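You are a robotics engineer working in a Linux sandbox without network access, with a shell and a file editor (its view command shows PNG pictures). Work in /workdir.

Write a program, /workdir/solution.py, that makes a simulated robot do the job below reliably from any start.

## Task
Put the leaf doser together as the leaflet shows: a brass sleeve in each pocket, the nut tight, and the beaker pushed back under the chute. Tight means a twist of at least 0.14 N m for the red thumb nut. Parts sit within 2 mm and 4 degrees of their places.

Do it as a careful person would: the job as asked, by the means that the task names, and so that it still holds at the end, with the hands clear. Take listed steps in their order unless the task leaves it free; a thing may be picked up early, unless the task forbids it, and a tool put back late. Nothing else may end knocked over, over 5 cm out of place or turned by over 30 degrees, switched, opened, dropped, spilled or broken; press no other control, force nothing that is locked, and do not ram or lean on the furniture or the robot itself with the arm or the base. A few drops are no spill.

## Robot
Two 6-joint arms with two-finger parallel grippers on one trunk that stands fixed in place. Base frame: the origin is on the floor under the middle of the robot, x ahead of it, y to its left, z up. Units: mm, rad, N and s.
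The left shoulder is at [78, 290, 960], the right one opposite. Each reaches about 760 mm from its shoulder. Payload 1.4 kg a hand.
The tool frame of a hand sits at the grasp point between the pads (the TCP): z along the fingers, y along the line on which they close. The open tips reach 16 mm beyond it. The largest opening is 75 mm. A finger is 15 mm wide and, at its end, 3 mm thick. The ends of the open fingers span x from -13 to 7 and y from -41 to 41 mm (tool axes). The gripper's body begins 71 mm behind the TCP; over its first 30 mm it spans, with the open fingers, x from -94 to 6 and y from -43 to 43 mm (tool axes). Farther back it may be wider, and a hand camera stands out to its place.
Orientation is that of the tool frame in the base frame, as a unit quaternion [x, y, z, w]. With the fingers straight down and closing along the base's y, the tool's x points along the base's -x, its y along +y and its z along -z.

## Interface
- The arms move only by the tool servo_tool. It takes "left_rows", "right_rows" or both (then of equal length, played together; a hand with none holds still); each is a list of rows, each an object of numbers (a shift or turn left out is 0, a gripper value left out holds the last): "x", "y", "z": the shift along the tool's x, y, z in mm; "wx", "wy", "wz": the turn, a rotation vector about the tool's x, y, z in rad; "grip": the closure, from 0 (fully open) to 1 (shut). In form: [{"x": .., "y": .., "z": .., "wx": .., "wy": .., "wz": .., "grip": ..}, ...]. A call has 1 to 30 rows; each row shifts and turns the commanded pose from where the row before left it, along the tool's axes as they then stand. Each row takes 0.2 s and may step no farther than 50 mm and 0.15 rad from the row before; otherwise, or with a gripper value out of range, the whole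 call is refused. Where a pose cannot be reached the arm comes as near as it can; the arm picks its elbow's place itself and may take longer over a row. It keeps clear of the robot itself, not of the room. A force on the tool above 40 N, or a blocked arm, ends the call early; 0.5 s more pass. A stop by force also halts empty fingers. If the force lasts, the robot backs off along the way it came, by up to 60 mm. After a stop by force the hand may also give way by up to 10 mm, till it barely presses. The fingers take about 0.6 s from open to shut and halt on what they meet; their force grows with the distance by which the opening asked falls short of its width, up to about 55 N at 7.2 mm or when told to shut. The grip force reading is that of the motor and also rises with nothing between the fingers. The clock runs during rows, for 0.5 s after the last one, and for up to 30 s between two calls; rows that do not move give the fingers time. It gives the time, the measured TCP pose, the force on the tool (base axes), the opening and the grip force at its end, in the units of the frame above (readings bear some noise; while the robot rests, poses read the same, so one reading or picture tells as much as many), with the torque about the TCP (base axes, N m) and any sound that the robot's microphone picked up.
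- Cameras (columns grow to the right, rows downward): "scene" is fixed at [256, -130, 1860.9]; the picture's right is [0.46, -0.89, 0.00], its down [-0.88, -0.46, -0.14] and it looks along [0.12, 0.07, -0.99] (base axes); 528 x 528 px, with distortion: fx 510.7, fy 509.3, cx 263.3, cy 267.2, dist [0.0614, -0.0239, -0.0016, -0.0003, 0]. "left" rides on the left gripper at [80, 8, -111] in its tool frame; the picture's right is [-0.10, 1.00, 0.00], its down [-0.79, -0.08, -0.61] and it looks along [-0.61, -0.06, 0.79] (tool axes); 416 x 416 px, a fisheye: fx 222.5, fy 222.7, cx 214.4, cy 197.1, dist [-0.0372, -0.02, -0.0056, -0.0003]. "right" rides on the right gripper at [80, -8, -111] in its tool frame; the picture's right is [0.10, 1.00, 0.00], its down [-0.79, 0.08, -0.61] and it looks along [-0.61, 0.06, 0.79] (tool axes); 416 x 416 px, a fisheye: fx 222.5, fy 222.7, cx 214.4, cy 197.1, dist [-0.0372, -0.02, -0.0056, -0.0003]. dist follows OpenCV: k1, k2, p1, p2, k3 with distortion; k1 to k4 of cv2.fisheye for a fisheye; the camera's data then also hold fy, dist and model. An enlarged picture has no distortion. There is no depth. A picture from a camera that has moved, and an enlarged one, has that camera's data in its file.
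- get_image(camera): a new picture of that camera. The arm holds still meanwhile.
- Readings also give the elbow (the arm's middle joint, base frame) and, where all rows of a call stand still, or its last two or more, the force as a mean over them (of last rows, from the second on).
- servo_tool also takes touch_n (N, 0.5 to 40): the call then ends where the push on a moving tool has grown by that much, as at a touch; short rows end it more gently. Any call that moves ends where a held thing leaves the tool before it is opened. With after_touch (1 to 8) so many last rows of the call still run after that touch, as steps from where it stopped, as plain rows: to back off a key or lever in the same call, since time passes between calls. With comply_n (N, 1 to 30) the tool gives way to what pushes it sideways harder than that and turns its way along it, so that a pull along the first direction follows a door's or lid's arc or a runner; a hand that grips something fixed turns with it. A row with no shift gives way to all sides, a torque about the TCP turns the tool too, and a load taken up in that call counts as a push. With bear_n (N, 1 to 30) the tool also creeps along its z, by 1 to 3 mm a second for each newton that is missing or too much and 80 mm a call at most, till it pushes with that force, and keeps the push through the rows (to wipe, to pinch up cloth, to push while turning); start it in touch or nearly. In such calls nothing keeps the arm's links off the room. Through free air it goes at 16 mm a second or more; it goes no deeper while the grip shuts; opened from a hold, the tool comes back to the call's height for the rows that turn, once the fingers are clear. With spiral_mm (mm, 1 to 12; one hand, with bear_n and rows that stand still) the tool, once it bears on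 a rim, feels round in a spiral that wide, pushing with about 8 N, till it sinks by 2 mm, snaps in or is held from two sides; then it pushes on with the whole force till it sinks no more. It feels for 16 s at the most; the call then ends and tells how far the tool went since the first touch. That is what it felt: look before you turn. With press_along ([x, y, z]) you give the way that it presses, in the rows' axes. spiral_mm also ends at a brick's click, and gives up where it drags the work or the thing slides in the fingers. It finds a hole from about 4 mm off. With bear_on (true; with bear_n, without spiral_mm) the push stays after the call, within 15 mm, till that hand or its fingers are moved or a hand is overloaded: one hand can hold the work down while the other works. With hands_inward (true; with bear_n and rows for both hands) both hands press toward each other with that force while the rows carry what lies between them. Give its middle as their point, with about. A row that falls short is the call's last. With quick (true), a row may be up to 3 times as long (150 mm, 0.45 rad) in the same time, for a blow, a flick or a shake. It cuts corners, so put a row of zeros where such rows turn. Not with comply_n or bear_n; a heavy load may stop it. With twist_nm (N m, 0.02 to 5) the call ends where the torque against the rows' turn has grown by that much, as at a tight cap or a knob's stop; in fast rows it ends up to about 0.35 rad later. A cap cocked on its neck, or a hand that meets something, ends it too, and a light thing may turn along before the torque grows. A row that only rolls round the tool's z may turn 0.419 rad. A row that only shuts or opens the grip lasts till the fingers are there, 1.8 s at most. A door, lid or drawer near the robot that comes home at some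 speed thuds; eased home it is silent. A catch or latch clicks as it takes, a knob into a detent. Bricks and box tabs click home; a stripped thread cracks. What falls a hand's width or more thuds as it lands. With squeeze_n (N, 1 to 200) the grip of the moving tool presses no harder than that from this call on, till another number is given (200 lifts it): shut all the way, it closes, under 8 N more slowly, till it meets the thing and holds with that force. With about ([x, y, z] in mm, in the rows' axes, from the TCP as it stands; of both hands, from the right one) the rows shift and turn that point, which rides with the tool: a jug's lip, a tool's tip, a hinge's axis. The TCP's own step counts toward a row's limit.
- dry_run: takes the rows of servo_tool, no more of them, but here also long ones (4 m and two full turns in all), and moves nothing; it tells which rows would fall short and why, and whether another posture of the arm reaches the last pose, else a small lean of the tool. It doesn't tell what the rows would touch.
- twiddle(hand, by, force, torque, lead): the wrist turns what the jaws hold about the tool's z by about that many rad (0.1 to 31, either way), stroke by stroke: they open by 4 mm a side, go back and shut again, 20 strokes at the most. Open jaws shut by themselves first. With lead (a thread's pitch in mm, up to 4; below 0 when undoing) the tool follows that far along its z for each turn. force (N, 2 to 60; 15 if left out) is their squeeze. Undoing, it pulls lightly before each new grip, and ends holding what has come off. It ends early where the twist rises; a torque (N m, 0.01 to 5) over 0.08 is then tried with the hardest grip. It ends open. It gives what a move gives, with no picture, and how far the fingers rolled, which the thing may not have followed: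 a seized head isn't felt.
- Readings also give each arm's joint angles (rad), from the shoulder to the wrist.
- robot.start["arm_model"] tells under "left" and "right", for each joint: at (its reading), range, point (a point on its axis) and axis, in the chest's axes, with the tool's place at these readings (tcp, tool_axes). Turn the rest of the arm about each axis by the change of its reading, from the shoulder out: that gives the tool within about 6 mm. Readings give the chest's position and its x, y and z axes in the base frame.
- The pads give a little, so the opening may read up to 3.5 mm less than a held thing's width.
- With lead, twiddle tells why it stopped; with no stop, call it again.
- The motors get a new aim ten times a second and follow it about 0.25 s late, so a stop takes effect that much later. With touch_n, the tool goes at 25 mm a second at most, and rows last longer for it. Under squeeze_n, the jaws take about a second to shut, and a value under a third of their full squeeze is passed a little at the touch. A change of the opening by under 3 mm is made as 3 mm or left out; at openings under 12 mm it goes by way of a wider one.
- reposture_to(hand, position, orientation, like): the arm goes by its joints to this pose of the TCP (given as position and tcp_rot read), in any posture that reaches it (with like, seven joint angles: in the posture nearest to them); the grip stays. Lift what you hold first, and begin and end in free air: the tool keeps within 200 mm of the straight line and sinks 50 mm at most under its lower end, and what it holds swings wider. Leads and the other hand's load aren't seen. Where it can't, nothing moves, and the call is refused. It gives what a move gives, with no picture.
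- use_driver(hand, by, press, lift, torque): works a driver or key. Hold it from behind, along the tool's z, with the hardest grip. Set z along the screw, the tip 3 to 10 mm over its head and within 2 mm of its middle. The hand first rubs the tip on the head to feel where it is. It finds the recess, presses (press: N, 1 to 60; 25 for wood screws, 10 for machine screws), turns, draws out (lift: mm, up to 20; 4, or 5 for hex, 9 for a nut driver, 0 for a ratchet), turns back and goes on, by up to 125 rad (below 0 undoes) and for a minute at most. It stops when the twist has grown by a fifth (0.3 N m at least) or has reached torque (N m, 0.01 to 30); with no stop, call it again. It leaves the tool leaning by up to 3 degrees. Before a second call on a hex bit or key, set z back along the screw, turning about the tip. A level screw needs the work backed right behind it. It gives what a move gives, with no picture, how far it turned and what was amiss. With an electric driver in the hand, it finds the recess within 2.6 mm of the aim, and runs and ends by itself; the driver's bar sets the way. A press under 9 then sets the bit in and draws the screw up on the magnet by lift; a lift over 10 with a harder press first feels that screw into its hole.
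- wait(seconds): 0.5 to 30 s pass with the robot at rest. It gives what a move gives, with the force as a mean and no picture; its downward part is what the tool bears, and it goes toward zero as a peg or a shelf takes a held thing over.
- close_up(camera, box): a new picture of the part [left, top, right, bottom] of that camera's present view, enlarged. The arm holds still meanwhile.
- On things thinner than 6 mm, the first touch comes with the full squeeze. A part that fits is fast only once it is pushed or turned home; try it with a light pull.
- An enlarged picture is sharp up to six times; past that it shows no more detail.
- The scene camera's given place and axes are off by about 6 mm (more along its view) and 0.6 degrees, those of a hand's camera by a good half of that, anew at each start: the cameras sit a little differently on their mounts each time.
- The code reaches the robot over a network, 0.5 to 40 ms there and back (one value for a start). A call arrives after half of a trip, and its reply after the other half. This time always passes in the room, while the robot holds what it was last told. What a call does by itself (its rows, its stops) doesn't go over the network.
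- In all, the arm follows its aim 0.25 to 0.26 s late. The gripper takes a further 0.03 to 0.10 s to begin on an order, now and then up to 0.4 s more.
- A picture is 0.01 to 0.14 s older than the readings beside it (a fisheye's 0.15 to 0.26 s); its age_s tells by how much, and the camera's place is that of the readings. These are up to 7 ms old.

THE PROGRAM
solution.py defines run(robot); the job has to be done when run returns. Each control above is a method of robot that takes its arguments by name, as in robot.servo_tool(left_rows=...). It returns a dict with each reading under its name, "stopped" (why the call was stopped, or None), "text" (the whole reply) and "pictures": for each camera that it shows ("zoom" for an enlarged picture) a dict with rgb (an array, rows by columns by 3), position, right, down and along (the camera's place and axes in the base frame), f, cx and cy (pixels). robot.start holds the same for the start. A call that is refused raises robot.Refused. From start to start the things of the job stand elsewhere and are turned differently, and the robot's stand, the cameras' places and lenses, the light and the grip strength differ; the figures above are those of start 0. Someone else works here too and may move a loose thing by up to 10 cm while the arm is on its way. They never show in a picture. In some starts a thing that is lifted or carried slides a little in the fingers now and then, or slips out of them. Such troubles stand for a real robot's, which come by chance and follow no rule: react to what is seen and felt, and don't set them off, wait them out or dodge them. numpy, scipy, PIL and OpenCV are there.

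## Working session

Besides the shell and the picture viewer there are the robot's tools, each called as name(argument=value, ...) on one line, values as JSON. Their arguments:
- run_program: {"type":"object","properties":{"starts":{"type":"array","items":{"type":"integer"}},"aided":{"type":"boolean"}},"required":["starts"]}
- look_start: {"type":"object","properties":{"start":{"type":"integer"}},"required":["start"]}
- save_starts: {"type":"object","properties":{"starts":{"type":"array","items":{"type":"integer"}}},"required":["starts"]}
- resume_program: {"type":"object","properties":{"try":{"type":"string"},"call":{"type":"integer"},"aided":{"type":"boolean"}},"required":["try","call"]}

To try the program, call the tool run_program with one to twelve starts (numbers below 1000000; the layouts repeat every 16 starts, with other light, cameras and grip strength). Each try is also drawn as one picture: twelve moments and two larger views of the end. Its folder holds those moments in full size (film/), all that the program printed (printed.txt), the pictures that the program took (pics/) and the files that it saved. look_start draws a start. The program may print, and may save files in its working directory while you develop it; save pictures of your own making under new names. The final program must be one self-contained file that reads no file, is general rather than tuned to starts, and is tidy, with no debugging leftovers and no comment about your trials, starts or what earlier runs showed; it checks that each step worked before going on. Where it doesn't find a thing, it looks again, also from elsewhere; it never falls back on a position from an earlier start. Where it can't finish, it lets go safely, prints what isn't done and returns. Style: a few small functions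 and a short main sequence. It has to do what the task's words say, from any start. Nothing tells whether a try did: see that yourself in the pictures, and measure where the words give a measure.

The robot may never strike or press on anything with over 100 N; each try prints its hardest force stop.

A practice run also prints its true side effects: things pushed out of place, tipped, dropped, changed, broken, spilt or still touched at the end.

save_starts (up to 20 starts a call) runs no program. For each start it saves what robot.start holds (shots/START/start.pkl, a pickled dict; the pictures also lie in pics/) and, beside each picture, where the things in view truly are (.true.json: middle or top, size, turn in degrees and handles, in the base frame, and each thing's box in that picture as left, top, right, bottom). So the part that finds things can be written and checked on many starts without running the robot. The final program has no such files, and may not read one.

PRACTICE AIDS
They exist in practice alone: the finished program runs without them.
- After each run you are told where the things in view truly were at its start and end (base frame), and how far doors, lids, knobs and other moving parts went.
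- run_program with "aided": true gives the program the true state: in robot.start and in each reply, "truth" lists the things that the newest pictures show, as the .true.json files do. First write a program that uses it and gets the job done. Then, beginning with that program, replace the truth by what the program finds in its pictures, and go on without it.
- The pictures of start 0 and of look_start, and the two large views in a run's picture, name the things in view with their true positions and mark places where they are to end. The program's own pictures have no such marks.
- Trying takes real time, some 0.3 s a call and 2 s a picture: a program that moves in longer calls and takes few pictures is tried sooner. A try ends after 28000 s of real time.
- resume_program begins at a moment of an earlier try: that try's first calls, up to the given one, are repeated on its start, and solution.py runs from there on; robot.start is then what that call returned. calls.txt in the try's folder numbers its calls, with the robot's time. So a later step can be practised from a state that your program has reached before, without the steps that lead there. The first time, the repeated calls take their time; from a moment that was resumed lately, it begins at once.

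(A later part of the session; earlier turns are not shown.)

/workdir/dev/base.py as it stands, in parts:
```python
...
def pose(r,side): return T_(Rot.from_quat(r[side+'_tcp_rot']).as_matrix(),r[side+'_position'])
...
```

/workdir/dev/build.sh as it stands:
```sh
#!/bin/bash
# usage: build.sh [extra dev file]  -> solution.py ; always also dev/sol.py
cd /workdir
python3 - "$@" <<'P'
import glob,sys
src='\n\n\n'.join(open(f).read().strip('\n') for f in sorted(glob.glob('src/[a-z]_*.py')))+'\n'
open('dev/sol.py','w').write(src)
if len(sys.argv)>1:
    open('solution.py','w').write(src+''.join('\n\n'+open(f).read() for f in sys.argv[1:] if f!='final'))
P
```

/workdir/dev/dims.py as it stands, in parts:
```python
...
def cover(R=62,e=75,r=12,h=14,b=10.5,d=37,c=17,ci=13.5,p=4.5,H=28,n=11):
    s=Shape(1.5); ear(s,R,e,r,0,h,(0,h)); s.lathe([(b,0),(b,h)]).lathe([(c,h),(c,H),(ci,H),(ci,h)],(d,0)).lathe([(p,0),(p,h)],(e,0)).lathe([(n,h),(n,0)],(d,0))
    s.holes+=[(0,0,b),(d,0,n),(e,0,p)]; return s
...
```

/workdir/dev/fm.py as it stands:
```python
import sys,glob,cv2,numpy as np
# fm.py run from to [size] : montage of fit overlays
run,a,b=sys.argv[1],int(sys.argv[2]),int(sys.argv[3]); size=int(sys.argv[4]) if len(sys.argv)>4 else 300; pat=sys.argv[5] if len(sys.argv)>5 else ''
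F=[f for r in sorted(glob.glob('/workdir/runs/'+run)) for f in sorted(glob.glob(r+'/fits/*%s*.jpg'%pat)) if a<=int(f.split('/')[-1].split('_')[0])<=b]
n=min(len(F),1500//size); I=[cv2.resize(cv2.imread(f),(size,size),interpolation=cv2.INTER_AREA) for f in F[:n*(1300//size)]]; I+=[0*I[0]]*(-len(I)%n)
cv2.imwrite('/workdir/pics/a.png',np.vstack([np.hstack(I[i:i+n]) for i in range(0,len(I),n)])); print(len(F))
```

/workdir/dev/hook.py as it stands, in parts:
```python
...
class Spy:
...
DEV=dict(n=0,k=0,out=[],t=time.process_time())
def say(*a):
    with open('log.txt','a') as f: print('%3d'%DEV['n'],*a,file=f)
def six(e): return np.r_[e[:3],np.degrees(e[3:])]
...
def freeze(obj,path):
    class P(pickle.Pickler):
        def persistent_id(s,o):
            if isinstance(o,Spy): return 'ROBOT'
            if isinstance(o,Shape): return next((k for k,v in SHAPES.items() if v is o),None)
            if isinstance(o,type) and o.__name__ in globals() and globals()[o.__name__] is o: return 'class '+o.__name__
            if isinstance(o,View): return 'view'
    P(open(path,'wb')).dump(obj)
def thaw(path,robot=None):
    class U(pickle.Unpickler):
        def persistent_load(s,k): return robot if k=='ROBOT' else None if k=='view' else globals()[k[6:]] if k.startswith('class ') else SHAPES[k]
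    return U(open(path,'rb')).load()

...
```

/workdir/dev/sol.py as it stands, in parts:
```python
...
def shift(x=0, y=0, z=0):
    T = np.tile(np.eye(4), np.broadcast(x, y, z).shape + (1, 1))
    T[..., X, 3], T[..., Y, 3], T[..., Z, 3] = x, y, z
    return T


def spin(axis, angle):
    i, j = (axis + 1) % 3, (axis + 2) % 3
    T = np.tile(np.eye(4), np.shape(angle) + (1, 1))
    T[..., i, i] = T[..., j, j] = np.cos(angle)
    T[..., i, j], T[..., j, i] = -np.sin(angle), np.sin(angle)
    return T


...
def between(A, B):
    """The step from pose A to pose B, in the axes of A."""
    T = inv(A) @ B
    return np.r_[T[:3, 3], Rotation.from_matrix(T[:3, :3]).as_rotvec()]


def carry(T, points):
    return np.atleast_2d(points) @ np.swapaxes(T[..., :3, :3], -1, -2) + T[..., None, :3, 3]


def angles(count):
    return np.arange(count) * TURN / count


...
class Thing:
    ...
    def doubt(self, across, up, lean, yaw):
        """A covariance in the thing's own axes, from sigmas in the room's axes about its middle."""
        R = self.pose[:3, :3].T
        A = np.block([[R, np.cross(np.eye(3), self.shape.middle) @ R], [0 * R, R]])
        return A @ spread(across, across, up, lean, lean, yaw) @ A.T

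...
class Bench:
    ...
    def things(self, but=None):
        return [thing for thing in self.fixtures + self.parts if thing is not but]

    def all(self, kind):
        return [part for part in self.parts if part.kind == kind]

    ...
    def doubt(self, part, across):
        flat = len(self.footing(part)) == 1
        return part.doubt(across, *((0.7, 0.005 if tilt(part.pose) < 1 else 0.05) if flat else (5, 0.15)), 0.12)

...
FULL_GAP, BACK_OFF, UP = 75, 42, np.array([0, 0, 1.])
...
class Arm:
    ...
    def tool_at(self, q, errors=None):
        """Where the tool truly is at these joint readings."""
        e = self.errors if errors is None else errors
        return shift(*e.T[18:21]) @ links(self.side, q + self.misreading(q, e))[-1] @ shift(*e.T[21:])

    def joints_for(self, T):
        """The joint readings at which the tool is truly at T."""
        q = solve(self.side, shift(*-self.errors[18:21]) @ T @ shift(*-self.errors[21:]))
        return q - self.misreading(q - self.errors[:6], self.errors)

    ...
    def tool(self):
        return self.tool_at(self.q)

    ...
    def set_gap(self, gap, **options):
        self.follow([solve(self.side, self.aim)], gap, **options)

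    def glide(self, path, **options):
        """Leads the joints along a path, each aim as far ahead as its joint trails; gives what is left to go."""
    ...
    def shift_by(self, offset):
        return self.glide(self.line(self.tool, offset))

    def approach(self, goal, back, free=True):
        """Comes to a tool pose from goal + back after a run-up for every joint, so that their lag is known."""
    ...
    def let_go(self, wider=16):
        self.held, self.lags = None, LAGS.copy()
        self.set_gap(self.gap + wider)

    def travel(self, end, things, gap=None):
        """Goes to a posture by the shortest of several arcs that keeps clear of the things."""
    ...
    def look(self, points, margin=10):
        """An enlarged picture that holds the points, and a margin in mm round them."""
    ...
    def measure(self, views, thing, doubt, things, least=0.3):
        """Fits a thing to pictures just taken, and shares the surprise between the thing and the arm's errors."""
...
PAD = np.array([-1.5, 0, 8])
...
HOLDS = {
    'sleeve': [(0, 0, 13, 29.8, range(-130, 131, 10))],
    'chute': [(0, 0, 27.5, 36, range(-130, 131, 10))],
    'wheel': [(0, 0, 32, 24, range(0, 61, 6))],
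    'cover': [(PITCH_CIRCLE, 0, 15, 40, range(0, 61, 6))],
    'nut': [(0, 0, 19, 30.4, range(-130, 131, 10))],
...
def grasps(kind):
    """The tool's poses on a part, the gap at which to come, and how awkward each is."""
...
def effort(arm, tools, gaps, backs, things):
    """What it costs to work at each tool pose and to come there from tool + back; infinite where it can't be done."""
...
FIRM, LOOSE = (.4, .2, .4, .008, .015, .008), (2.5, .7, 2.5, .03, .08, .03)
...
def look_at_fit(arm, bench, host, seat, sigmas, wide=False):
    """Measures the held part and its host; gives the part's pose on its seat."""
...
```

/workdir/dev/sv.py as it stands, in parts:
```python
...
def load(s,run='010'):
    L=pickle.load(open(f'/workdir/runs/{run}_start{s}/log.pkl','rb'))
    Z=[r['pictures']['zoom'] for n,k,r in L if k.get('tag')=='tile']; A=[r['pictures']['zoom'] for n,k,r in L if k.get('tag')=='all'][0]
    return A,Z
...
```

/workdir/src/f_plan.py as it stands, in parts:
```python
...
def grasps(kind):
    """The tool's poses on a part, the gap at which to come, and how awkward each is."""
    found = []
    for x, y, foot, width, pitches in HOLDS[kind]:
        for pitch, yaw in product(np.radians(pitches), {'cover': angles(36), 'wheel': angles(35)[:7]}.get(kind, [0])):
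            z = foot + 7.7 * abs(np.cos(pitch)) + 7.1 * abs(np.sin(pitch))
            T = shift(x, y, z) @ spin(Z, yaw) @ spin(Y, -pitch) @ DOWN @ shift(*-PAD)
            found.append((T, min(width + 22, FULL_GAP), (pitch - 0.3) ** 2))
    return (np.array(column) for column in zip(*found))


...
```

```bash
cd /workdir; ls runs; ls runs/014_start13 | head -30; tail -n 5 runs/014_start13/calls.txt | cut -c1-300; grep -v fit runs/014_start13/log.txt | tail -n 20 | cut -c1-200; python3 -c "
import json;d=json.load(open('shots/13/pics/000_scene.true.json'))
print(json.dumps(d)[:3500])"
```

```text
002_start1
003_start0
004_start0
005_start0
006_start0
006_start6
006_start8
007_start0
007_start14
007_start2
007_start7
008_start0
008_start7
010_start15
010_start17
010_start18
010_start19
010_start20
010_start21
010_start23
010_start25
010_start26
010_start27
010_start6
010_start8
011_start10
011_start3
012_start0
012_start12
012_start13
012_start14
013_start0
013_start13
014_start13
calls.txt
film
film.png
fits
held139.pkl
held159.pkl
held179.pkl
held203.pkl
log.pkl
log.txt
pics
printed.txt
solution.py
state134.pkl
state154.pkl
state170.pkl
state198.pkl
state203.pkl
199 426.7 s servo_tool
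200 426.7 s close_up
201 430.4 s servo_tool
202 431.8 s servo_tool
203 434.3 s servo_tool
184   app [-0.5 -0.4  5.2] q [  0.7 -11.6   3.5   0.9  -3.7   1.9] F [1.8, 1.5, -1.1]
185 HOVER [-0.2 -0.5 20.8  0.1 -0.4 -0.2]
186   app [-0.6  0.9  8.4] q [  2.4 -12.1  -7.4  10.4  -1.8   0.4] F [1.0, 0.0, 1.5]
186 read [-0.6  0.9  8.4] [1.0, 0.0, 1.5]
187 PROBE [-0.4  0.5 11.4  0.  -0.1 -0.1]
188   app [-1.4 -1.   5.7] q [ -0.6 -16.    8.4   2.    1.3  -2.4] F [-1.5, 0.0, -0.4]
189 HOVER [-1.2 -0.8 21.8  0.1 -0.4  0.1]
190   app [-0.1  0.4  4. ] q [ 2.2 -4.8 -5.7  6.5 -5.1 -0.6] F [0.1, -0.5, -0.4]
190 read [-0.1  0.4  4. ] [0.1, -0.5, -0.4]
191 PROBE [-0.9 -0.1  8.2 -1.4  2.1 -0.3]
192   app [-0.9  0.9 -4.9] q [ 2.7 12.2 -8.6  9.3 -1.7 -2.6] F [0.3, -0.6, 0.6]
193 HOVER [-1.1  0.5 11.3 -0.5  0.6  0.2]
194   app [-0.1  0.3 -1.7] q [ 0.7  5.2 -4.8  4.4 -0.2 -1.2] F [0.6, -1.2, -1.2]
194 read [-0.1  0.3 -1.7] [0.6, -1.2, -1.2]
195 PROBE [-0.6 -0.1  1.2 -0.2  0.5 -0. ]
198 END [-0.1 -0.   1.6  0.1 -0.  -0.5]
198 ===== nut 8 13
198 plan right pitch 40 stage False 13
201   app [-1.4  1.1 -0.6] q [ 4.8 -1.7  5.  -5.5 -3.8  7.8] F [0.3, -1.1, 0.8]
203 taken 29.2 [-0.5 -0.   1.2 -0.   0.2  0.2]
{"time_s": 0.0, "things": [{"name": "copper chute", "centre": [440.0, 125.0, 759.0], "size": [36.0, 36.0, 39.0], "yaw": -90.0, "tilt": 0, "foot_top_z": [740.0, 779.0], "box": [231, 217, 246, 233]}, {"name": "dosing wheel", "centre": [571.0, 169.0, 761.0], "size": [119.0, 119.0, 42.0], "yaw": 72.0, "tilt": 0, "foot_top_z": [740.0, 782.0], "box": [236, 154, 282, 203]}, {"name": "brass dosing sleeve", "centre": [443.0, 176.0, 755.0], "size": [30.0, 30.0, 30.0], "yaw": 17.0, "tilt": 0, "foot_top_z": [740.0, 770.0], "box": [218, 206, 230, 220]}, {"name": "brass dosing sleeve", "centre": [436.0, 401.0,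 745.0], "size": [30.0, 30.0, 30.0], "yaw": -5.0, "tilt": 0, "foot_top_z": [730.0, 760.0], "box": [151, 154, 165, 169]}, {"name": "brass dosing sleeve", "centre": [421.0, 339.0, 755.0], "size": [30.0, 30.0, 30.0], "yaw": -40.0, "tilt": 0, "foot_top_z": [740.0, 770.0], "box": [164, 172, 178, 186]}, {"name": "brass dosing sleeve", "centre": [566.0, 372.0, 745.0], "size": [30.0, 30.0, 30.0], "yaw": 24.0, "tilt": 0, "foot_top_z": [730.0, 760.0], "box": [193, 125, 206, 141]}, {"name": "brass dosing sleeve", "centre": [507.0, 386.0, 745.0], "size": [30.0, 30.0, 30.0], "yaw": -9.0, "tilt": 0, "foot_top_z": [730.0, 760.0], "box": [174, 138, 187, 153]}, {"name": "wheel cover", "centre": [547.0, -182.0, 754.0], "size": [124.0, 149.0, 28.0], "yaw": -98.0, "tilt": 0, "foot_top_z": [740.0, 768.0], "box": [329, 251, 381, 301]}, {"name": "steel hopper", "centre": [597.0, -344.0, 797.0], "size": [80.0, 80.0, 115.0], "yaw": 0.0, "tilt": 0, "foot_top_z": [740.0, 855.0], "box": [414, 278, 455, 314]}, {"name": "hopper lid", "centre": [443.0, -310.0, 754.0], "size": [82.0, 82.0, 28.0], "yaw": -90.0, "tilt": 0, "foot_top_z": [740.0, 768.0], "box": [355, 320, 389, 354]}, {"name": "catch beaker", "centre": [421.0, -210.0, 761.0], "size": [43.0, 43.0, 42.0], "yaw": -90.0, "tilt": 0, "foot_top_z": [740.0, 782.0], "box": [326, 308, 347, 327]}, {"name": "red thumb nut", "centre": [402.0, -149.0, 756.0], "size": [31.0, 31.0, 32.0], "yaw": 37.0, "tilt": 0, "foot_top_z": [740.0, 772.0], "box": [305, 301, 318, 314]}]}
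```

View /workdir/start0/pics/000_scene.png

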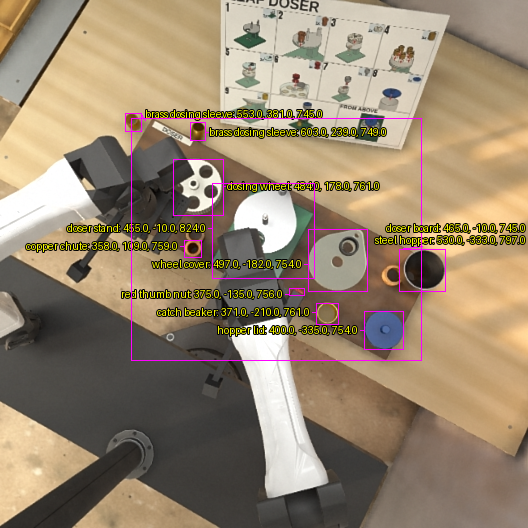

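```bash
cd /workdir; ls pics | head -80; cat runs/014_start13/printed.txt | tail -n 30 | cut -c1-400
```

```text
a.png
b.png
m0.png
m1.png
m2.png
m3.png
```

View /workdir/runs/014_start13/film.png

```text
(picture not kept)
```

```bash
cd /workdir; ls runs/002_start1/pics runs/003_start0/pics runs/004_start0/pics | head -70; ls runs/013_start13 | head -40
```

```text
runs/002_start1/pics:
000_left.json
000_left.png
000_right.json
000_right.png
000_scene.json
000_scene.png

runs/003_start0/pics:
000_left.json
000_left.png
000_right.json
000_right.png
000_scene.json
000_scene.png
001_zoom.json
001_zoom.png
002_zoom.json
002_zoom.png
003_zoom.json
003_zoom.png
004_zoom.json
004_zoom.png
005_zoom.json
005_zoom.png
006_zoom.json
006_zoom.png
007_zoom.json
007_zoom.png
008_zoom.json
008_zoom.png
009_zoom.json
009_zoom.png
010_zoom.json
010_zoom.png
011_zoom.json
011_zoom.png
012_zoom.json
012_zoom.png
013_zoom.json
013_zoom.png
014_zoom.json
014_zoom.png
015_zoom.json
015_zoom.png

runs/004_start0/pics:
000_left.json
000_left.png
000_right.json
000_right.png
000_scene.json
000_scene.png
075_right.json
075_right.png
076_zoom.json
076_zoom.png
calls.txt
film
film.png
fits
held107.pkl
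held123.pkl
held51.pkl
held69.pkl
held87.pkl
log.pkl
log.txt
pics
printed.txt
scene.pkl
solution.py
state102.pkl
state118.pkl
state134.pkl
state45.pkl
state63.pkl
state81.pkl
```

```bash
cd /workdir; python3 - <<'P'
import cv2,numpy as np,glob
F=sorted(glob.glob('runs/003_start0/pics/*zoom.png'))
I=[cv2.resize(cv2.imread(f),(300,300)) for f in F]; I+=[0*I[0]]
cv2.imwrite('pics/a.png',np.vstack([np.hstack(I[i:i+4]) for i in range(0,16,4)]))
P
```

```text
(no output)
```

View /workdir/pics/a.png

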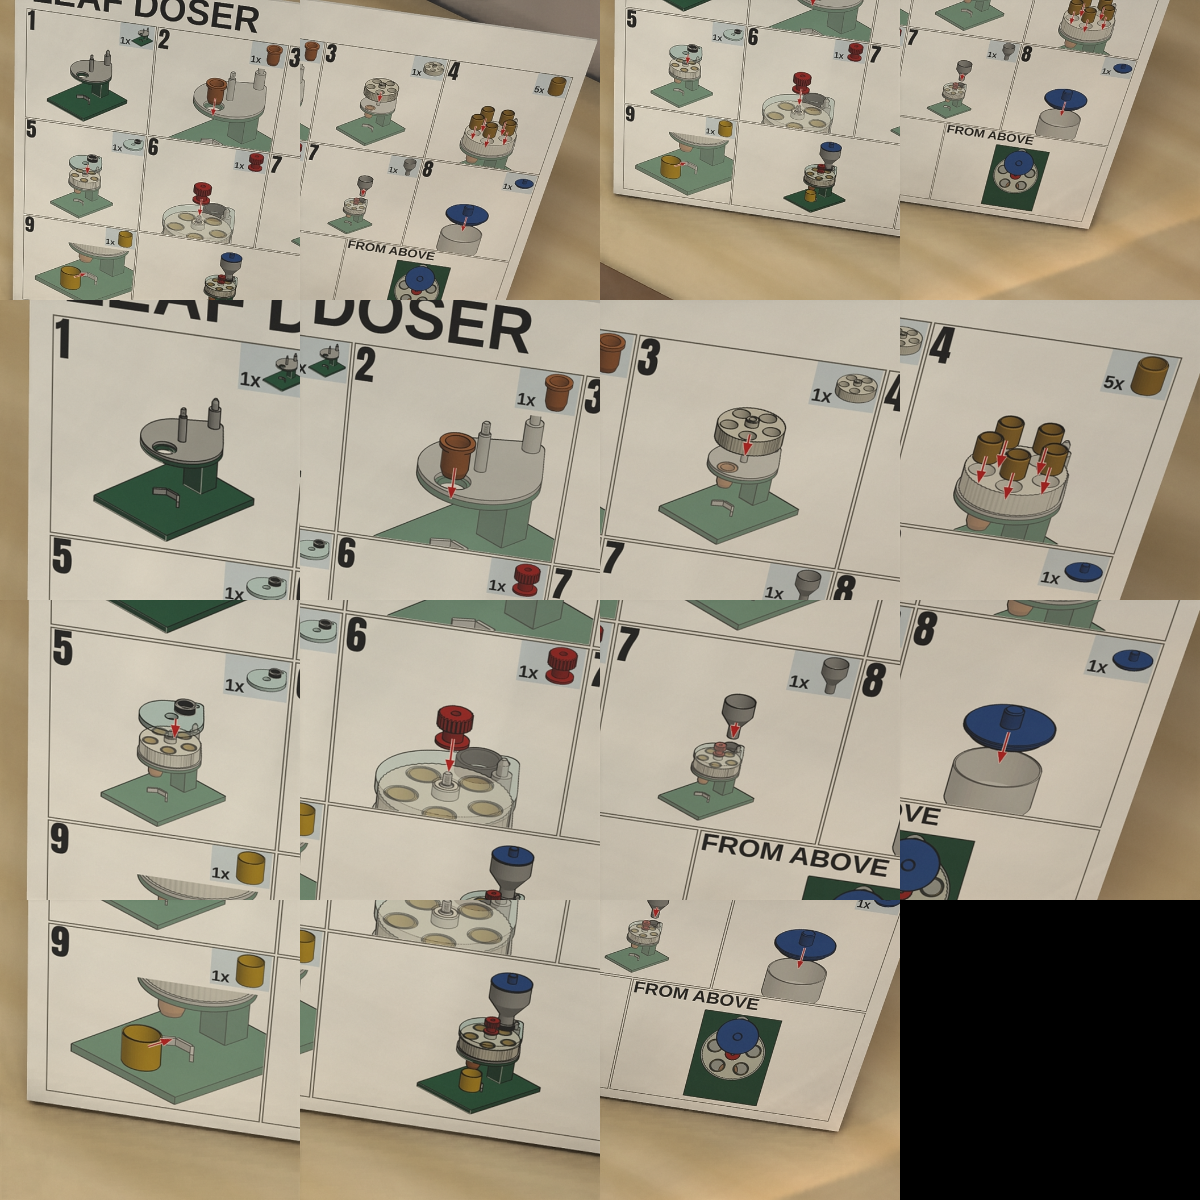

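```bash
cd /workdir; export OMP_NUM_THREADS=1; cat dev/t7.py; cat > dev/t9.py <<'P'
exec(open('/workdir/dev/sol.py').read()); exec(open('/workdir/dev/hook.py').read())
arms,bench,sight,done=thaw('/workdir/runs/014_start13/held203.pkl')
holds,gaps,_=grasps('nut'); pitches=list(HOLDS['nut'][0][4])
nut=bench.all('nut')[0]
for x0,y0 in ((455,-10),(455,90),(505,40),(555,-10),(605,-60)):
    T=shift(x0+12.5,y0,740); things=[Thing('stand',T),Thing('cover',T@shift(z=142.4)),Thing('wheel',T@shift(z=112)),Thing('table',T),Thing('leaflet',shift(x0-505,y0+10)@bench.fixtures[-1].pose)]
    print(x0,y0)
    for arm in arms:
        for p,h in zip(pitches,holds):
            if p<0 or p>90: continue
            tools=T@shift(z=156)@spin(Z,angles(72)-np.pi)@h
            c=effort(arm,tools,np.full(72,44.),np.tile(8*UP,(72,1)),things)
            if np.isfinite(c).any(): print(arm.name[0],'%3d'%p,''.join('.' if not np.isfinite(v) else str(min(9,int(v*3))) for v in c))
P
dev/build.sh; python3 dev/t9.py
```

```text
import sys; sys.path.insert(0,'/workdir'); from solution import *
import solution, __main__
for s in (0,12,13):
    arms,bench,sight=thaw(f'/workdir/runs/012_start{s}/state.pkl')
    for kind in ['chute','wheel']+['sleeve']*5+['cover','nut','hopper','lid','beaker']:
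        t=time.time()
        try: part=next(p for p in bench.all(kind) if not p.mounted)
        except StopIteration: break
        seats=host_of(bench,kind).pose@free_seats(bench,kind)
        try:
            arm,hold,gap,stage=plan(arms,bench,part,seats); T=part.pose@hold
            print(s,kind,arm.name,'pitch %.0f'%np.degrees(np.arccos(-hold[2,2])),np.degrees(arm.joints_for(T)).round(),None if stage is None else (stage[:3,3],stage[:3,2]),'%.1fs'%(time.time()-t))
        except Trouble as e: print(s,e,'%.1fs'%(time.time()-t))
        part.pose=seats[0]; part.mounted=True
455 -10
l  20 ....................211110000000000111..................................
l  30 ...............210000000000000000000000001..............................
l  40 ..............10000000000000000000000000001.............................
l  50 ..............100000000000000000000000000001............................
l  60 ..............000000000000000000000000000001............................
l  70 ..............111110000000000000000000000111............................
l  80 ..............32211111100000000000000011112.............................
l  90 ................43222222222222222222221223..............................
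r  20 ...................................1111000000011112.....................
r  30 ..............................11000000000000000000000112................
r  40 .............................1000000000000000000000000011...............
r  50 ............................20000000000000000000000000001...............
r  60 ............................100000000000000000000000000001..............
r  70 ............................110000000000000000000000001112..............
r  80 ............................22111000000000000000000111122...............
r  90 ..............................32111111111111111111122234................
455 90
l   0 .......21111222...............................221111112.................
l  10 ...........2221111111111100000000000000001111111122.....................
l  20 .............111100000000000000000000000000001112.......................
l  30 .............21100000000000000000000000000000011........................
l  40 ..............1000000000000000000000000000000012........................
l  50 ..............100000000000000000000000000000001.........................
l  60 ...............10000000000000000000000000000001.........................
l  70 ...............1111100000000000000000000000111..........................
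l  80 ................22211110000000000000000011122...........................
l  90 ...................322233...........3322223.............................
r  30 ............................................22..........................
r  40 ...................................1000000000000000001..................
r  50 .................................00000000000000000000000................
r  60 ................................00000000000000000000000002..............
r  70 ...............................100000000000000000000000111..............
r  80 ...............................1111000000000000000111111222.............
r  90 ...............................322111111111111111111222334..............
505 40
l  20 ............................11111.......................................
l  30 ..................210000000000000000000001..............................
l  40 .................000000000000000000000000001............................
l  50 ................00000000000000000000000000001...........................
l  60 ...............100000000000000000000000000000...........................
l  70 ...............211100000000000000000000000011...........................
l  80 ................22111100000000000000000011122...........................
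l  90 ..................3222222222222222222111123.............................
r  40 ...................................00000000000000011....................
r  50 ................................1000000000000000000000..................
r  60 ...............................0000000000000000000000001................
r  70 ..............................000000000000000000000000112...............
r  80 .............................2111000000000000000000111112...............
r  90 ..............................321111111111111111111122234...............
555 -10
l  40 .......................10000000000001...................................
l  50 ....................00000000000000000000................................
l  60 ..................100000000000000000000001..............................
l  70 .................11000000000000000000000001.............................
l  80 ................2211110000000000000000000111............................
l  90 .................43221111111111111111111122.............................
r  40 ....................................100000000001........................
r  50 ................................00000000000000000001....................
r  60 ..............................100000000000000000000002..................
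r  70 .............................10000000000000000000000001.................
r  80 ............................111000000000000000000001111.................
r  90 ............................322111111111111111111112223.................
605 -60
l  50 ...........................21111........................................
l  60 ......................100000000000000...................................
l  70 ....................10000000000000000001................................
l  80 ..................21110000000000000000001...............................
l  90 .................3222111111111111111111112..............................
r  50 .................................000000000000000........................
r  60 ..............................100000000000000000001.....................
r  70 .............................00000000000000000000000....................
r  80 ............................11000000000000000000001112..................
r  90 ...........................321111111111111111111111223..................
```

```bash
cd /workdir; cat > dev/x_nut.py <<'P'
def run(robot):
    robot=Spy(robot); DEV['n']=robot.n=203
    arms,bench,sight,done=thaw('/workdir/runs/014_start13/held203.pkl',robot)
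    robot.start=pickle.load(open('/workdir/shots/13/start.pkl','rb'))
    arm=arms[1]; nut=arm.held; host=bench.stand; base=bench.pose@shift(z=155)
    def rd(tag): say(tag,'F',arm.reply['right_contact_force'],'T',arm.reply['right_torque'],'gap',arm.gap,arm.reply['right_gripper_force'],'pad',carry(inv(base)@arm.tool,PAD)[0],'yaw %.1f'%np.degrees(np.arctan2(-arm.tool[0,1],arm.tool[1,1])),[l for l in arm.reply['text'].split('\n') if 'ound' in l or 'hear' in l])
    try:
        yaws=spin(Z,angles(72)); tools=base@shift(z=12)@yaws@inv(arm.grasp)
        c=effort(arm,tools,np.full(72,44.),np.tile(42*UP,(72,1)),bench.things(nut))
        w=np.array([c[(i-np.arange(14))%72].sum() for i in range(72)]); say(c,w.argmin())
        seat=shift(z=155)@yaws[w.argmin()]
        def above(h,a=0): return shift(z=h)@host.pose@seat@spin(Z,a)@inv(arm.grasp)
        arm.travel(arm.joints_for(above(54)),bench.things())
        arm.approach(above(26),28*UP)
        say('HIGH',six(between(np.eye(4),look_at_fit(arm,bench,host,seat,LOOSE,wide=True))))
        for k in range(2):
            arm.approach(above(18),28*UP)
            say('HOVER',six(between(np.eye(4),look_at_fit(arm,bench,host,seat,FIRM))))
        arm.approach(above(3),38*UP,free=False); rd('down')
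        say('PROBE',six(between(np.eye(4),look_at_fit(arm,bench,host,seat,LOOSE))))
        freeze((arms,bench,sight,seat),'on%d.pkl'%robot.n)
        arm.glide(arm.joints_for(above(3,-np.linspace(0,1.15,14)))); rd('turned')
        say('TURNED',six(between(np.eye(4),look_at_fit(arm,bench,host,seat,LOOSE))))
        arm.let_go(14); rd('open')
        arm.measure([arm.look(nut.points,12)],nut,nut.doubt(.5,3,.03,.03),bench.things()); say('NUT',six(between(base,nut.pose)))
        freeze((arms,bench,sight,seat),'on%d.pkl'%robot.n)
    finally:
        pickle.dump(robot.log,open('log.pkl','wb'))
P
dev/build.sh dev/hook.py dev/x_nut.py
```

```text
(no output)
```

resume_program(try="014_start13", call=203)

```text
start 13: the program ran to its end; ended at 459 s after 14 calls; force stops 0; side effects: none; picture: runs/015_start13/film.png
truly, at the start (base frame, mm): copper chute middle [440.0, 125.0, 759.0], turned -90.0 degrees; dosing wheel middle [571.0, 169.0, 761.0], turned 72.0 degrees; brass dosing sleeve middle [443.0, 176.0, 755.0], turned 17.0 degrees; brass dosing sleeve middle [436.0, 401.0, 745.0], turned -5.0 degrees; brass dosing sleeve middle [421.0, 339.0, 755.0], turned -40.0 degrees; brass dosing sleeve middle [566.0, 372.0, 745.0], turned 24.0 degrees; brass dosing sleeve middle [507.0, 386.0, 745.0], turned -9.0 degrees; wheel cover middle [547.0, -182.0, 754.0], turned -98.0 degrees; steel hopper middle [597.0, -344.0, 797.0], turned 0.0 degrees; hopper lid middle [443.0, -310.0, 754.0], turned -90.0 degrees; catch beaker middle [421.0, -210.0, 761.0], turned -90.0 degrees; red thumb nut middle [402.0, -149.0, 756.0], turned 37.0 degrees
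truly, at the end (base frame, mm): copper chute middle [477.0, -10.0, 832.0], turned -29.0 degrees; dosing wheel middle [517.0, -9.0, 873.0], turned 54.0 degrees; brass dosing sleeve middle [529.0, 28.0, 867.0], turned 46.0 degrees; brass dosing sleeve middle [485.0, -33.0, 867.0], turned 11.0 degrees; brass dosing sleeve middle [485.0, 14.0, 867.0], turned -137.0 degrees; wheel cover middle [530.0, -9.0, 896.0], turned -91.0 degrees; steel hopper middle [597.0, -344.0, 797.0], turned 0.0 degrees; hopper lid middle [443.0, -310.0, 754.0], turned -90.0 degrees; catch beaker middle [421.0, -210.0, 761.0], turned -90.0 degrees; red thumb nut middle [517.0, -10.0, 918.0], turned -51.0 degrees; doser stand middle [505.0, -10.0, 824.0], turned -90.0 degrees; doser board middle [515.0, -10.0, 745.0], turned -90.0 degrees; leaf doser leaflet middle [822.0, -77.0, 863.0], turned -89.0 degrees
```

```bash
cd /workdir; cat runs/015_start13/log.txt | cut -c1-260; python3 dev/fm.py 015* 0 999 370 nut
```

```text
203 [0.1 0.1 0.1 0.1 0.1 0.1 0.1 0.1 0.1 0.1 0.1 0.1 0.1 0.1 0.2 inf inf inf inf inf inf inf inf inf inf inf inf inf inf inf inf inf inf inf inf inf inf inf inf inf inf inf inf inf inf inf inf inf inf
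 inf inf inf inf inf inf inf inf inf inf inf inf inf inf inf inf inf inf inf inf inf 0.3 0.2] 13
205   app [-1.   0.2  1.9] q [  1.2 -11.3  14.5  -8.9   0.1  -1.3] F [4.4, 1.7, 1.4]
207   fit r held nut 0.51 [ 0.  -0.2  0.1 -0.3 -0.5  0. ] sd [3.4 1.1 2.5 1.7 4.6 1.7] -> [0.4 0.1 0.2 0.3 0.4 1.7]
207   fit r stand 0.62 [ 1.4  0.2  0.4  0.2 -0.2  0. ] sd [4.2 3.  3.4 0.4 0.6 0.5] -> [0.3 0.3 0.3 0.1 0.1 0.2]
207 HIGH [-0.3  1.5 27.5 -0.5 -0.5  0.1]
208   app [ 1.  -0.4  4.2] q [-3.  -4.3 -5.6  2.6  6.6 -4.8] F [2.8, 0.7, 1.1]
209   fit r held nut 0.49 [-0.  -0.   0.  -0.1 -0.1  0. ] sd [0.6 0.3 0.4 0.5 0.9 0.5] -> [0.3 0.1 0.1 0.3 0.3 0.5]
209   fit r stand 0.46 [-0.9  0.5  0.1  0.   0.   0.1] sd [1.  0.8 0.8 0.2 0.2 0.2] -> [0.5 0.6 0.4 0.2 0.2 0.2]
209 HOVER [ 0.2 -1.9 22.2 -0.3 -0.6  0.2]
210   app [-0.3  0.9  2.4] q [ 3.1 -0.4 -8.8  6.9 -5.3  1.7] F [3.1, 0.8, 1.1]
211   fit r held nut 0.50 [ 0.   0.  -0.   0.  -0.1 -0. ] sd [0.6 0.3 0.4 0.5 0.9 0.5] -> [0.3 0.1 0.1 0.3 0.4 0.5]
211   fit r stand 0.45 [ 0.3  0.1  0.3  0.  -0.   0. ] sd [1.1 1.  0.8 0.2 0.2 0.3] -> [0.6 0.7 0.4 0.2 0.2 0.2]
211 HOVER [ 0.5  0.6 20.1 -0.2  0.  -0.1]
212   app [-0.3 -0.9  4.5] q [-0.3 -8.2 -2.6  6.3 -4.1  4.2] F [3.3, 0.6, 3.3]
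212 down F [3.3, 0.6, 3.3] T [-0.08, 0.09, 0.02] gap 29.2 58.6 pad [ 0.3  0.4 36.3] yaw 64.6 []
213   fit r held nut 0.47 [ 0.5  0.1 -0.2  0.1 -0.2 -0. ] sd [3.4 1.1 2.5 1.7 4.6 1.7] -> [0.3 0.1 0.2 0.3 0.3 1.7]
213   fit r stand 0.00 [-0.1 -0.3 -0.3 -0.   0.  -0. ] sd [1.2 1.  1.  0.2 0.2 0.3] -> [0.7 0.9 0.4 0.2 0.2 0.3]
213 PROBE [-0.3 -0.1  7.3 -0.  -0.3 -0.3]
214 turned F [-3.1, -1.5, 1.1] T [-0.1, 0.01, 0.03] gap 28.9 58.8 pad [ 1.2 -0.9 37.3] yaw -0.5 []
215   fit r held nut 0.47 [-0.2 -0.   0.2  0.1 -0.9  0. ] sd [3.4 1.1 2.5 1.7 4.6 1.7] -> [0.3 0.1 0.2 0.3 0.3 1.7]
215   fit r stand 0.00 [ 1.3 -1.2  0.6 -0.1 -0.1 -0.1] sd [2.3 3.  1.3 0.4 0.3 0.5] -> [1.2 1.2 0.6 0.4 0.2 0.4]
215 TURNED [ -0.9  -0.6   8.5  -0.8  -0.9 -65.4]
216 open F [-1.4, -2.3, 0.2] T [0.02, 0.05, 0.02] gap 42.9 0.1 pad [ 0.5 -0.4 36.7] yaw -0.7 []
217   fit r nut 0.49 [-0.7  0.3 -0.6 -0.2 -0.1  0.1] sd [1.8 2.3 3.3 1.8 1.8 1.8] -> [0.3 0.1 0.1 0.2 0.3 1.8]
217 NUT [ 0.2 -1.1  8.2 -0.4 -1.3 -0.4]
6
```

View /workdir/pics/a.png

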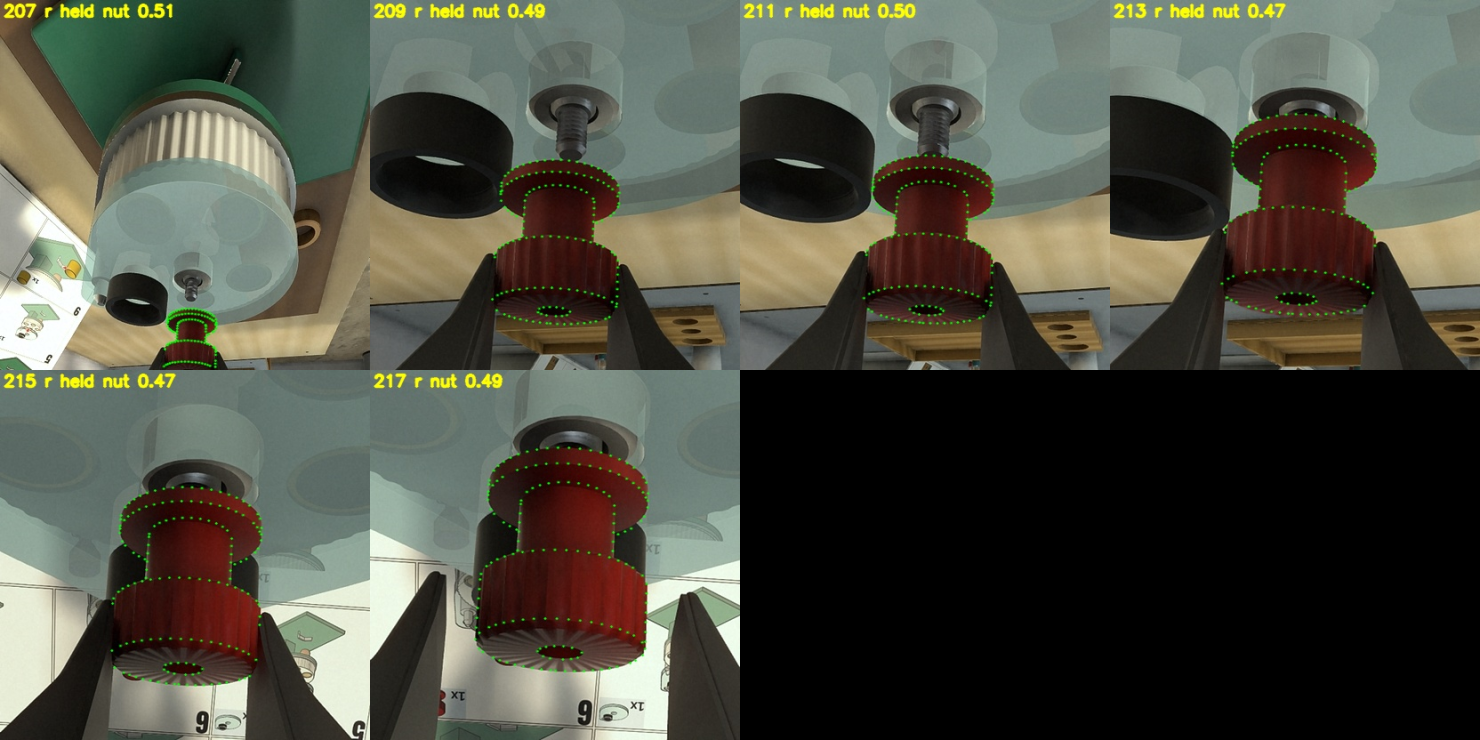

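```bash
cd /workdir; ls runs/015_start13; cat > dev/x_nut.py <<'P'
def run(robot):
    robot=Spy(robot); DEV['n']=robot.n=217
    arms,bench,sight,seat=thaw('/workdir/runs/015_start13/on217.pkl',robot)
    robot.start=pickle.load(open('/workdir/shots/13/start.pkl','rb'))
    arm=arms[1]; nut=bench.all('nut')[0]; cover=bench.all('cover')[0]; base=bench.pose@shift(z=155); nut.mounted=True
    cover.pose=bench.pose@shift(z=142.4)
    def rd(tag): say(tag,'F',arm.reply['right_contact_force'],'T',arm.reply['right_torque'],'gap',arm.gap,arm.reply['right_gripper_force'],'pad',carry(inv(base)@arm.tool,PAD)[0],'yaw %.1f'%np.degrees(np.arctan2(-arm.tool[0,1],arm.tool[1,1])),[l for l in arm.reply['text'].split('\n') if 'ound' in l or 'hear' in l])
    try:
        holds=grasps('nut')[0]; yaws=spin(Z,-angles(36)); h=7
        tools=(base@yaws[None]@holds[:,None]).reshape(-1,4,4)
        c=effort(arm,tools,np.full(len(tools),46.),np.tile(8*UP,(len(tools),1)),bench.things(nut)).reshape(-1,36)
        w=sum(np.roll(c,-i,1) for i in range(11)); g,k=np.unravel_index(w.argmin(),w.shape); say(g,k,w.min(),'pitch',np.degrees(np.arccos(-holds[g][2,2])))
        def path(h): return arm.joints_for(base@shift(z=h)@yaws[k]@spin(Z,-np.linspace(0,1.75,15))@holds[g])
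        arm.shift_by(30*UP); arm.travel(path(h+42)[0],bench.things(),46)
        arm.approach(arm.tool_at(path(h)[0]),42*UP)
        for n in range(14):
            v=[arm.look(np.vstack([cover.points,nut.points]),5)]
            cover.pose=bench.pose@shift(z=142.4); arm.measure(v,cover,cover.doubt(.3,.1,.002,.005),bench.things())
            nut.pose=base@shift(z=h); arm.measure(v,nut,nut.doubt(.3,2,.01,.01),bench.things())
            d=between(cover.pose@shift(z=12.6),nut.pose); say('NUT',n,six(d)); h=d[2]
            arm.set_gap(0,squeeze_n=20); rd('grip')
            try: arm.glide(path(h-2),twist_nm=0.2)
            except Trouble: rd('tight'); arm.set_gap(46); break
            rd('turned'); arm.set_gap(46)
            arm.glide(path(h)[::-1]); rd('back')
        freeze((arms,bench,sight,seat),'on%d.pkl'%robot.n)
    finally:
        pickle.dump(robot.log,open('log.pkl','wb'))
P
dev/build.sh dev/hook.py dev/x_nut.py
```

```text
calls.txt
film
film.png
fits
log.pkl
log.txt
on213.pkl
on217.pkl
pics
printed.txt
solution.py
```

resume_program(try="015_start13", call=217)

```text
start 13: the program crashed; ended at 459 s after 0 calls; force stops 0; side effects: none; picture: runs/016_start13/film.png
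truly, at the start (base frame, mm): copper chute middle [440.0, 125.0, 759.0], turned -90.0 degrees; dosing wheel middle [571.0, 169.0, 761.0], turned 72.0 degrees; brass dosing sleeve middle [443.0, 176.0, 755.0], turned 17.0 degrees; brass dosing sleeve middle [436.0, 401.0, 745.0], turned -5.0 degrees; brass dosing sleeve middle [421.0, 339.0, 755.0], turned -40.0 degrees; brass dosing sleeve middle [566.0, 372.0, 745.0], turned 24.0 degrees; brass dosing sleeve middle [507.0, 386.0, 745.0], turned -9.0 degrees; wheel cover middle [547.0, -182.0, 754.0], turned -98.0 degrees; steel hopper middle [597.0, -344.0, 797.0], turned 0.0 degrees; hopper lid middle [443.0, -310.0, 754.0], turned -90.0 degrees; catch beaker middle [421.0, -210.0, 761.0], turned -90.0 degrees; red thumb nut middle [402.0, -149.0, 756.0], turned 37.0 degrees
truly, at the end (base frame, mm): copper chute middle [477.0, -10.0, 832.0], turned -29.0 degrees; dosing wheel middle [517.0, -9.0, 873.0], turned 54.0 degrees; wheel cover middle [530.0, -9.0, 896.0], turned -91.0 degrees; steel hopper middle [597.0, -344.0, 797.0], turned 0.0 degrees; hopper lid middle [443.0, -310.0, 754.0], turned -90.0 degrees; catch beaker middle [421.0, -210.0, 761.0], turned -90.0 degrees; red thumb nut middle [517.0, -10.0, 918.0], turned -51.0 degrees; doser stand middle [505.0, -10.0, 824.0], turned -90.0 degrees; doser board middle [515.0, -10.0, 745.0], turned -90.0 degrees; leaf doser leaflet middle [822.0, -77.0, 863.0], turned -89.0 degrees
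Traceback (most recent call last):
  File "solution.py", line 1272, in run
    holds=grasps('nut')[0]; yaws=spin(Z,-angles(36)); h=7
          ~~~~~~~~~~~~~^^^
TypeError: 'generator' object is not subscriptable
```

```bash
cd /workdir; sed -i 's/return (np.array(column) for column in zip(\*found))/return [np.array(column) for column in zip(*found)]/' src/f_plan.py; dev/build.sh dev/hook.py dev/x_nut.py
```

```text
(no output)
```

resume_program(try="015_start13", call=217)

```text
start 13: the program ran to its end; ended at 682 s after 73 calls; force stops 0; side effects: none; picture: runs/017_start13/film.png
truly, at the start (base frame, mm): copper chute middle [440.0, 125.0, 759.0], turned -90.0 degrees; dosing wheel middle [571.0, 169.0, 761.0], turned 72.0 degrees; brass dosing sleeve middle [443.0, 176.0, 755.0], turned 17.0 degrees; brass dosing sleeve middle [436.0, 401.0, 745.0], turned -5.0 degrees; brass dosing sleeve middle [421.0, 339.0, 755.0], turned -40.0 degrees; brass dosing sleeve middle [566.0, 372.0, 745.0], turned 24.0 degrees; brass dosing sleeve middle [507.0, 386.0, 745.0], turned -9.0 degrees; wheel cover middle [547.0, -182.0, 754.0], turned -98.0 degrees; steel hopper middle [597.0, -344.0, 797.0], turned 0.0 degrees; hopper lid middle [443.0, -310.0, 754.0], turned -90.0 degrees; catch beaker middle [421.0, -210.0, 761.0], turned -90.0 degrees; red thumb nut middle [402.0, -149.0, 756.0], turned 37.0 degrees
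truly, at the end (base frame, mm): dosing wheel middle [517.0, -9.0, 873.0], turned 54.0 degrees; wheel cover middle [530.0, -9.0, 896.0], turned -91.0 degrees; steel hopper middle [597.0, -344.0, 797.0], turned 0.0 degrees; hopper lid middle [443.0, -310.0, 754.0], turned -90.0 degrees; red thumb nut middle [517.0, -10.0, 914.0], turned -7.0 degrees; doser stand middle [505.0, -10.0, 824.0], turned -90.0 degrees; doser board middle [515.0, -10.0, 745.0], turned -90.0 degrees; leaf doser leaflet middle [822.0, -77.0, 863.0], turned -89.0 degrees
```

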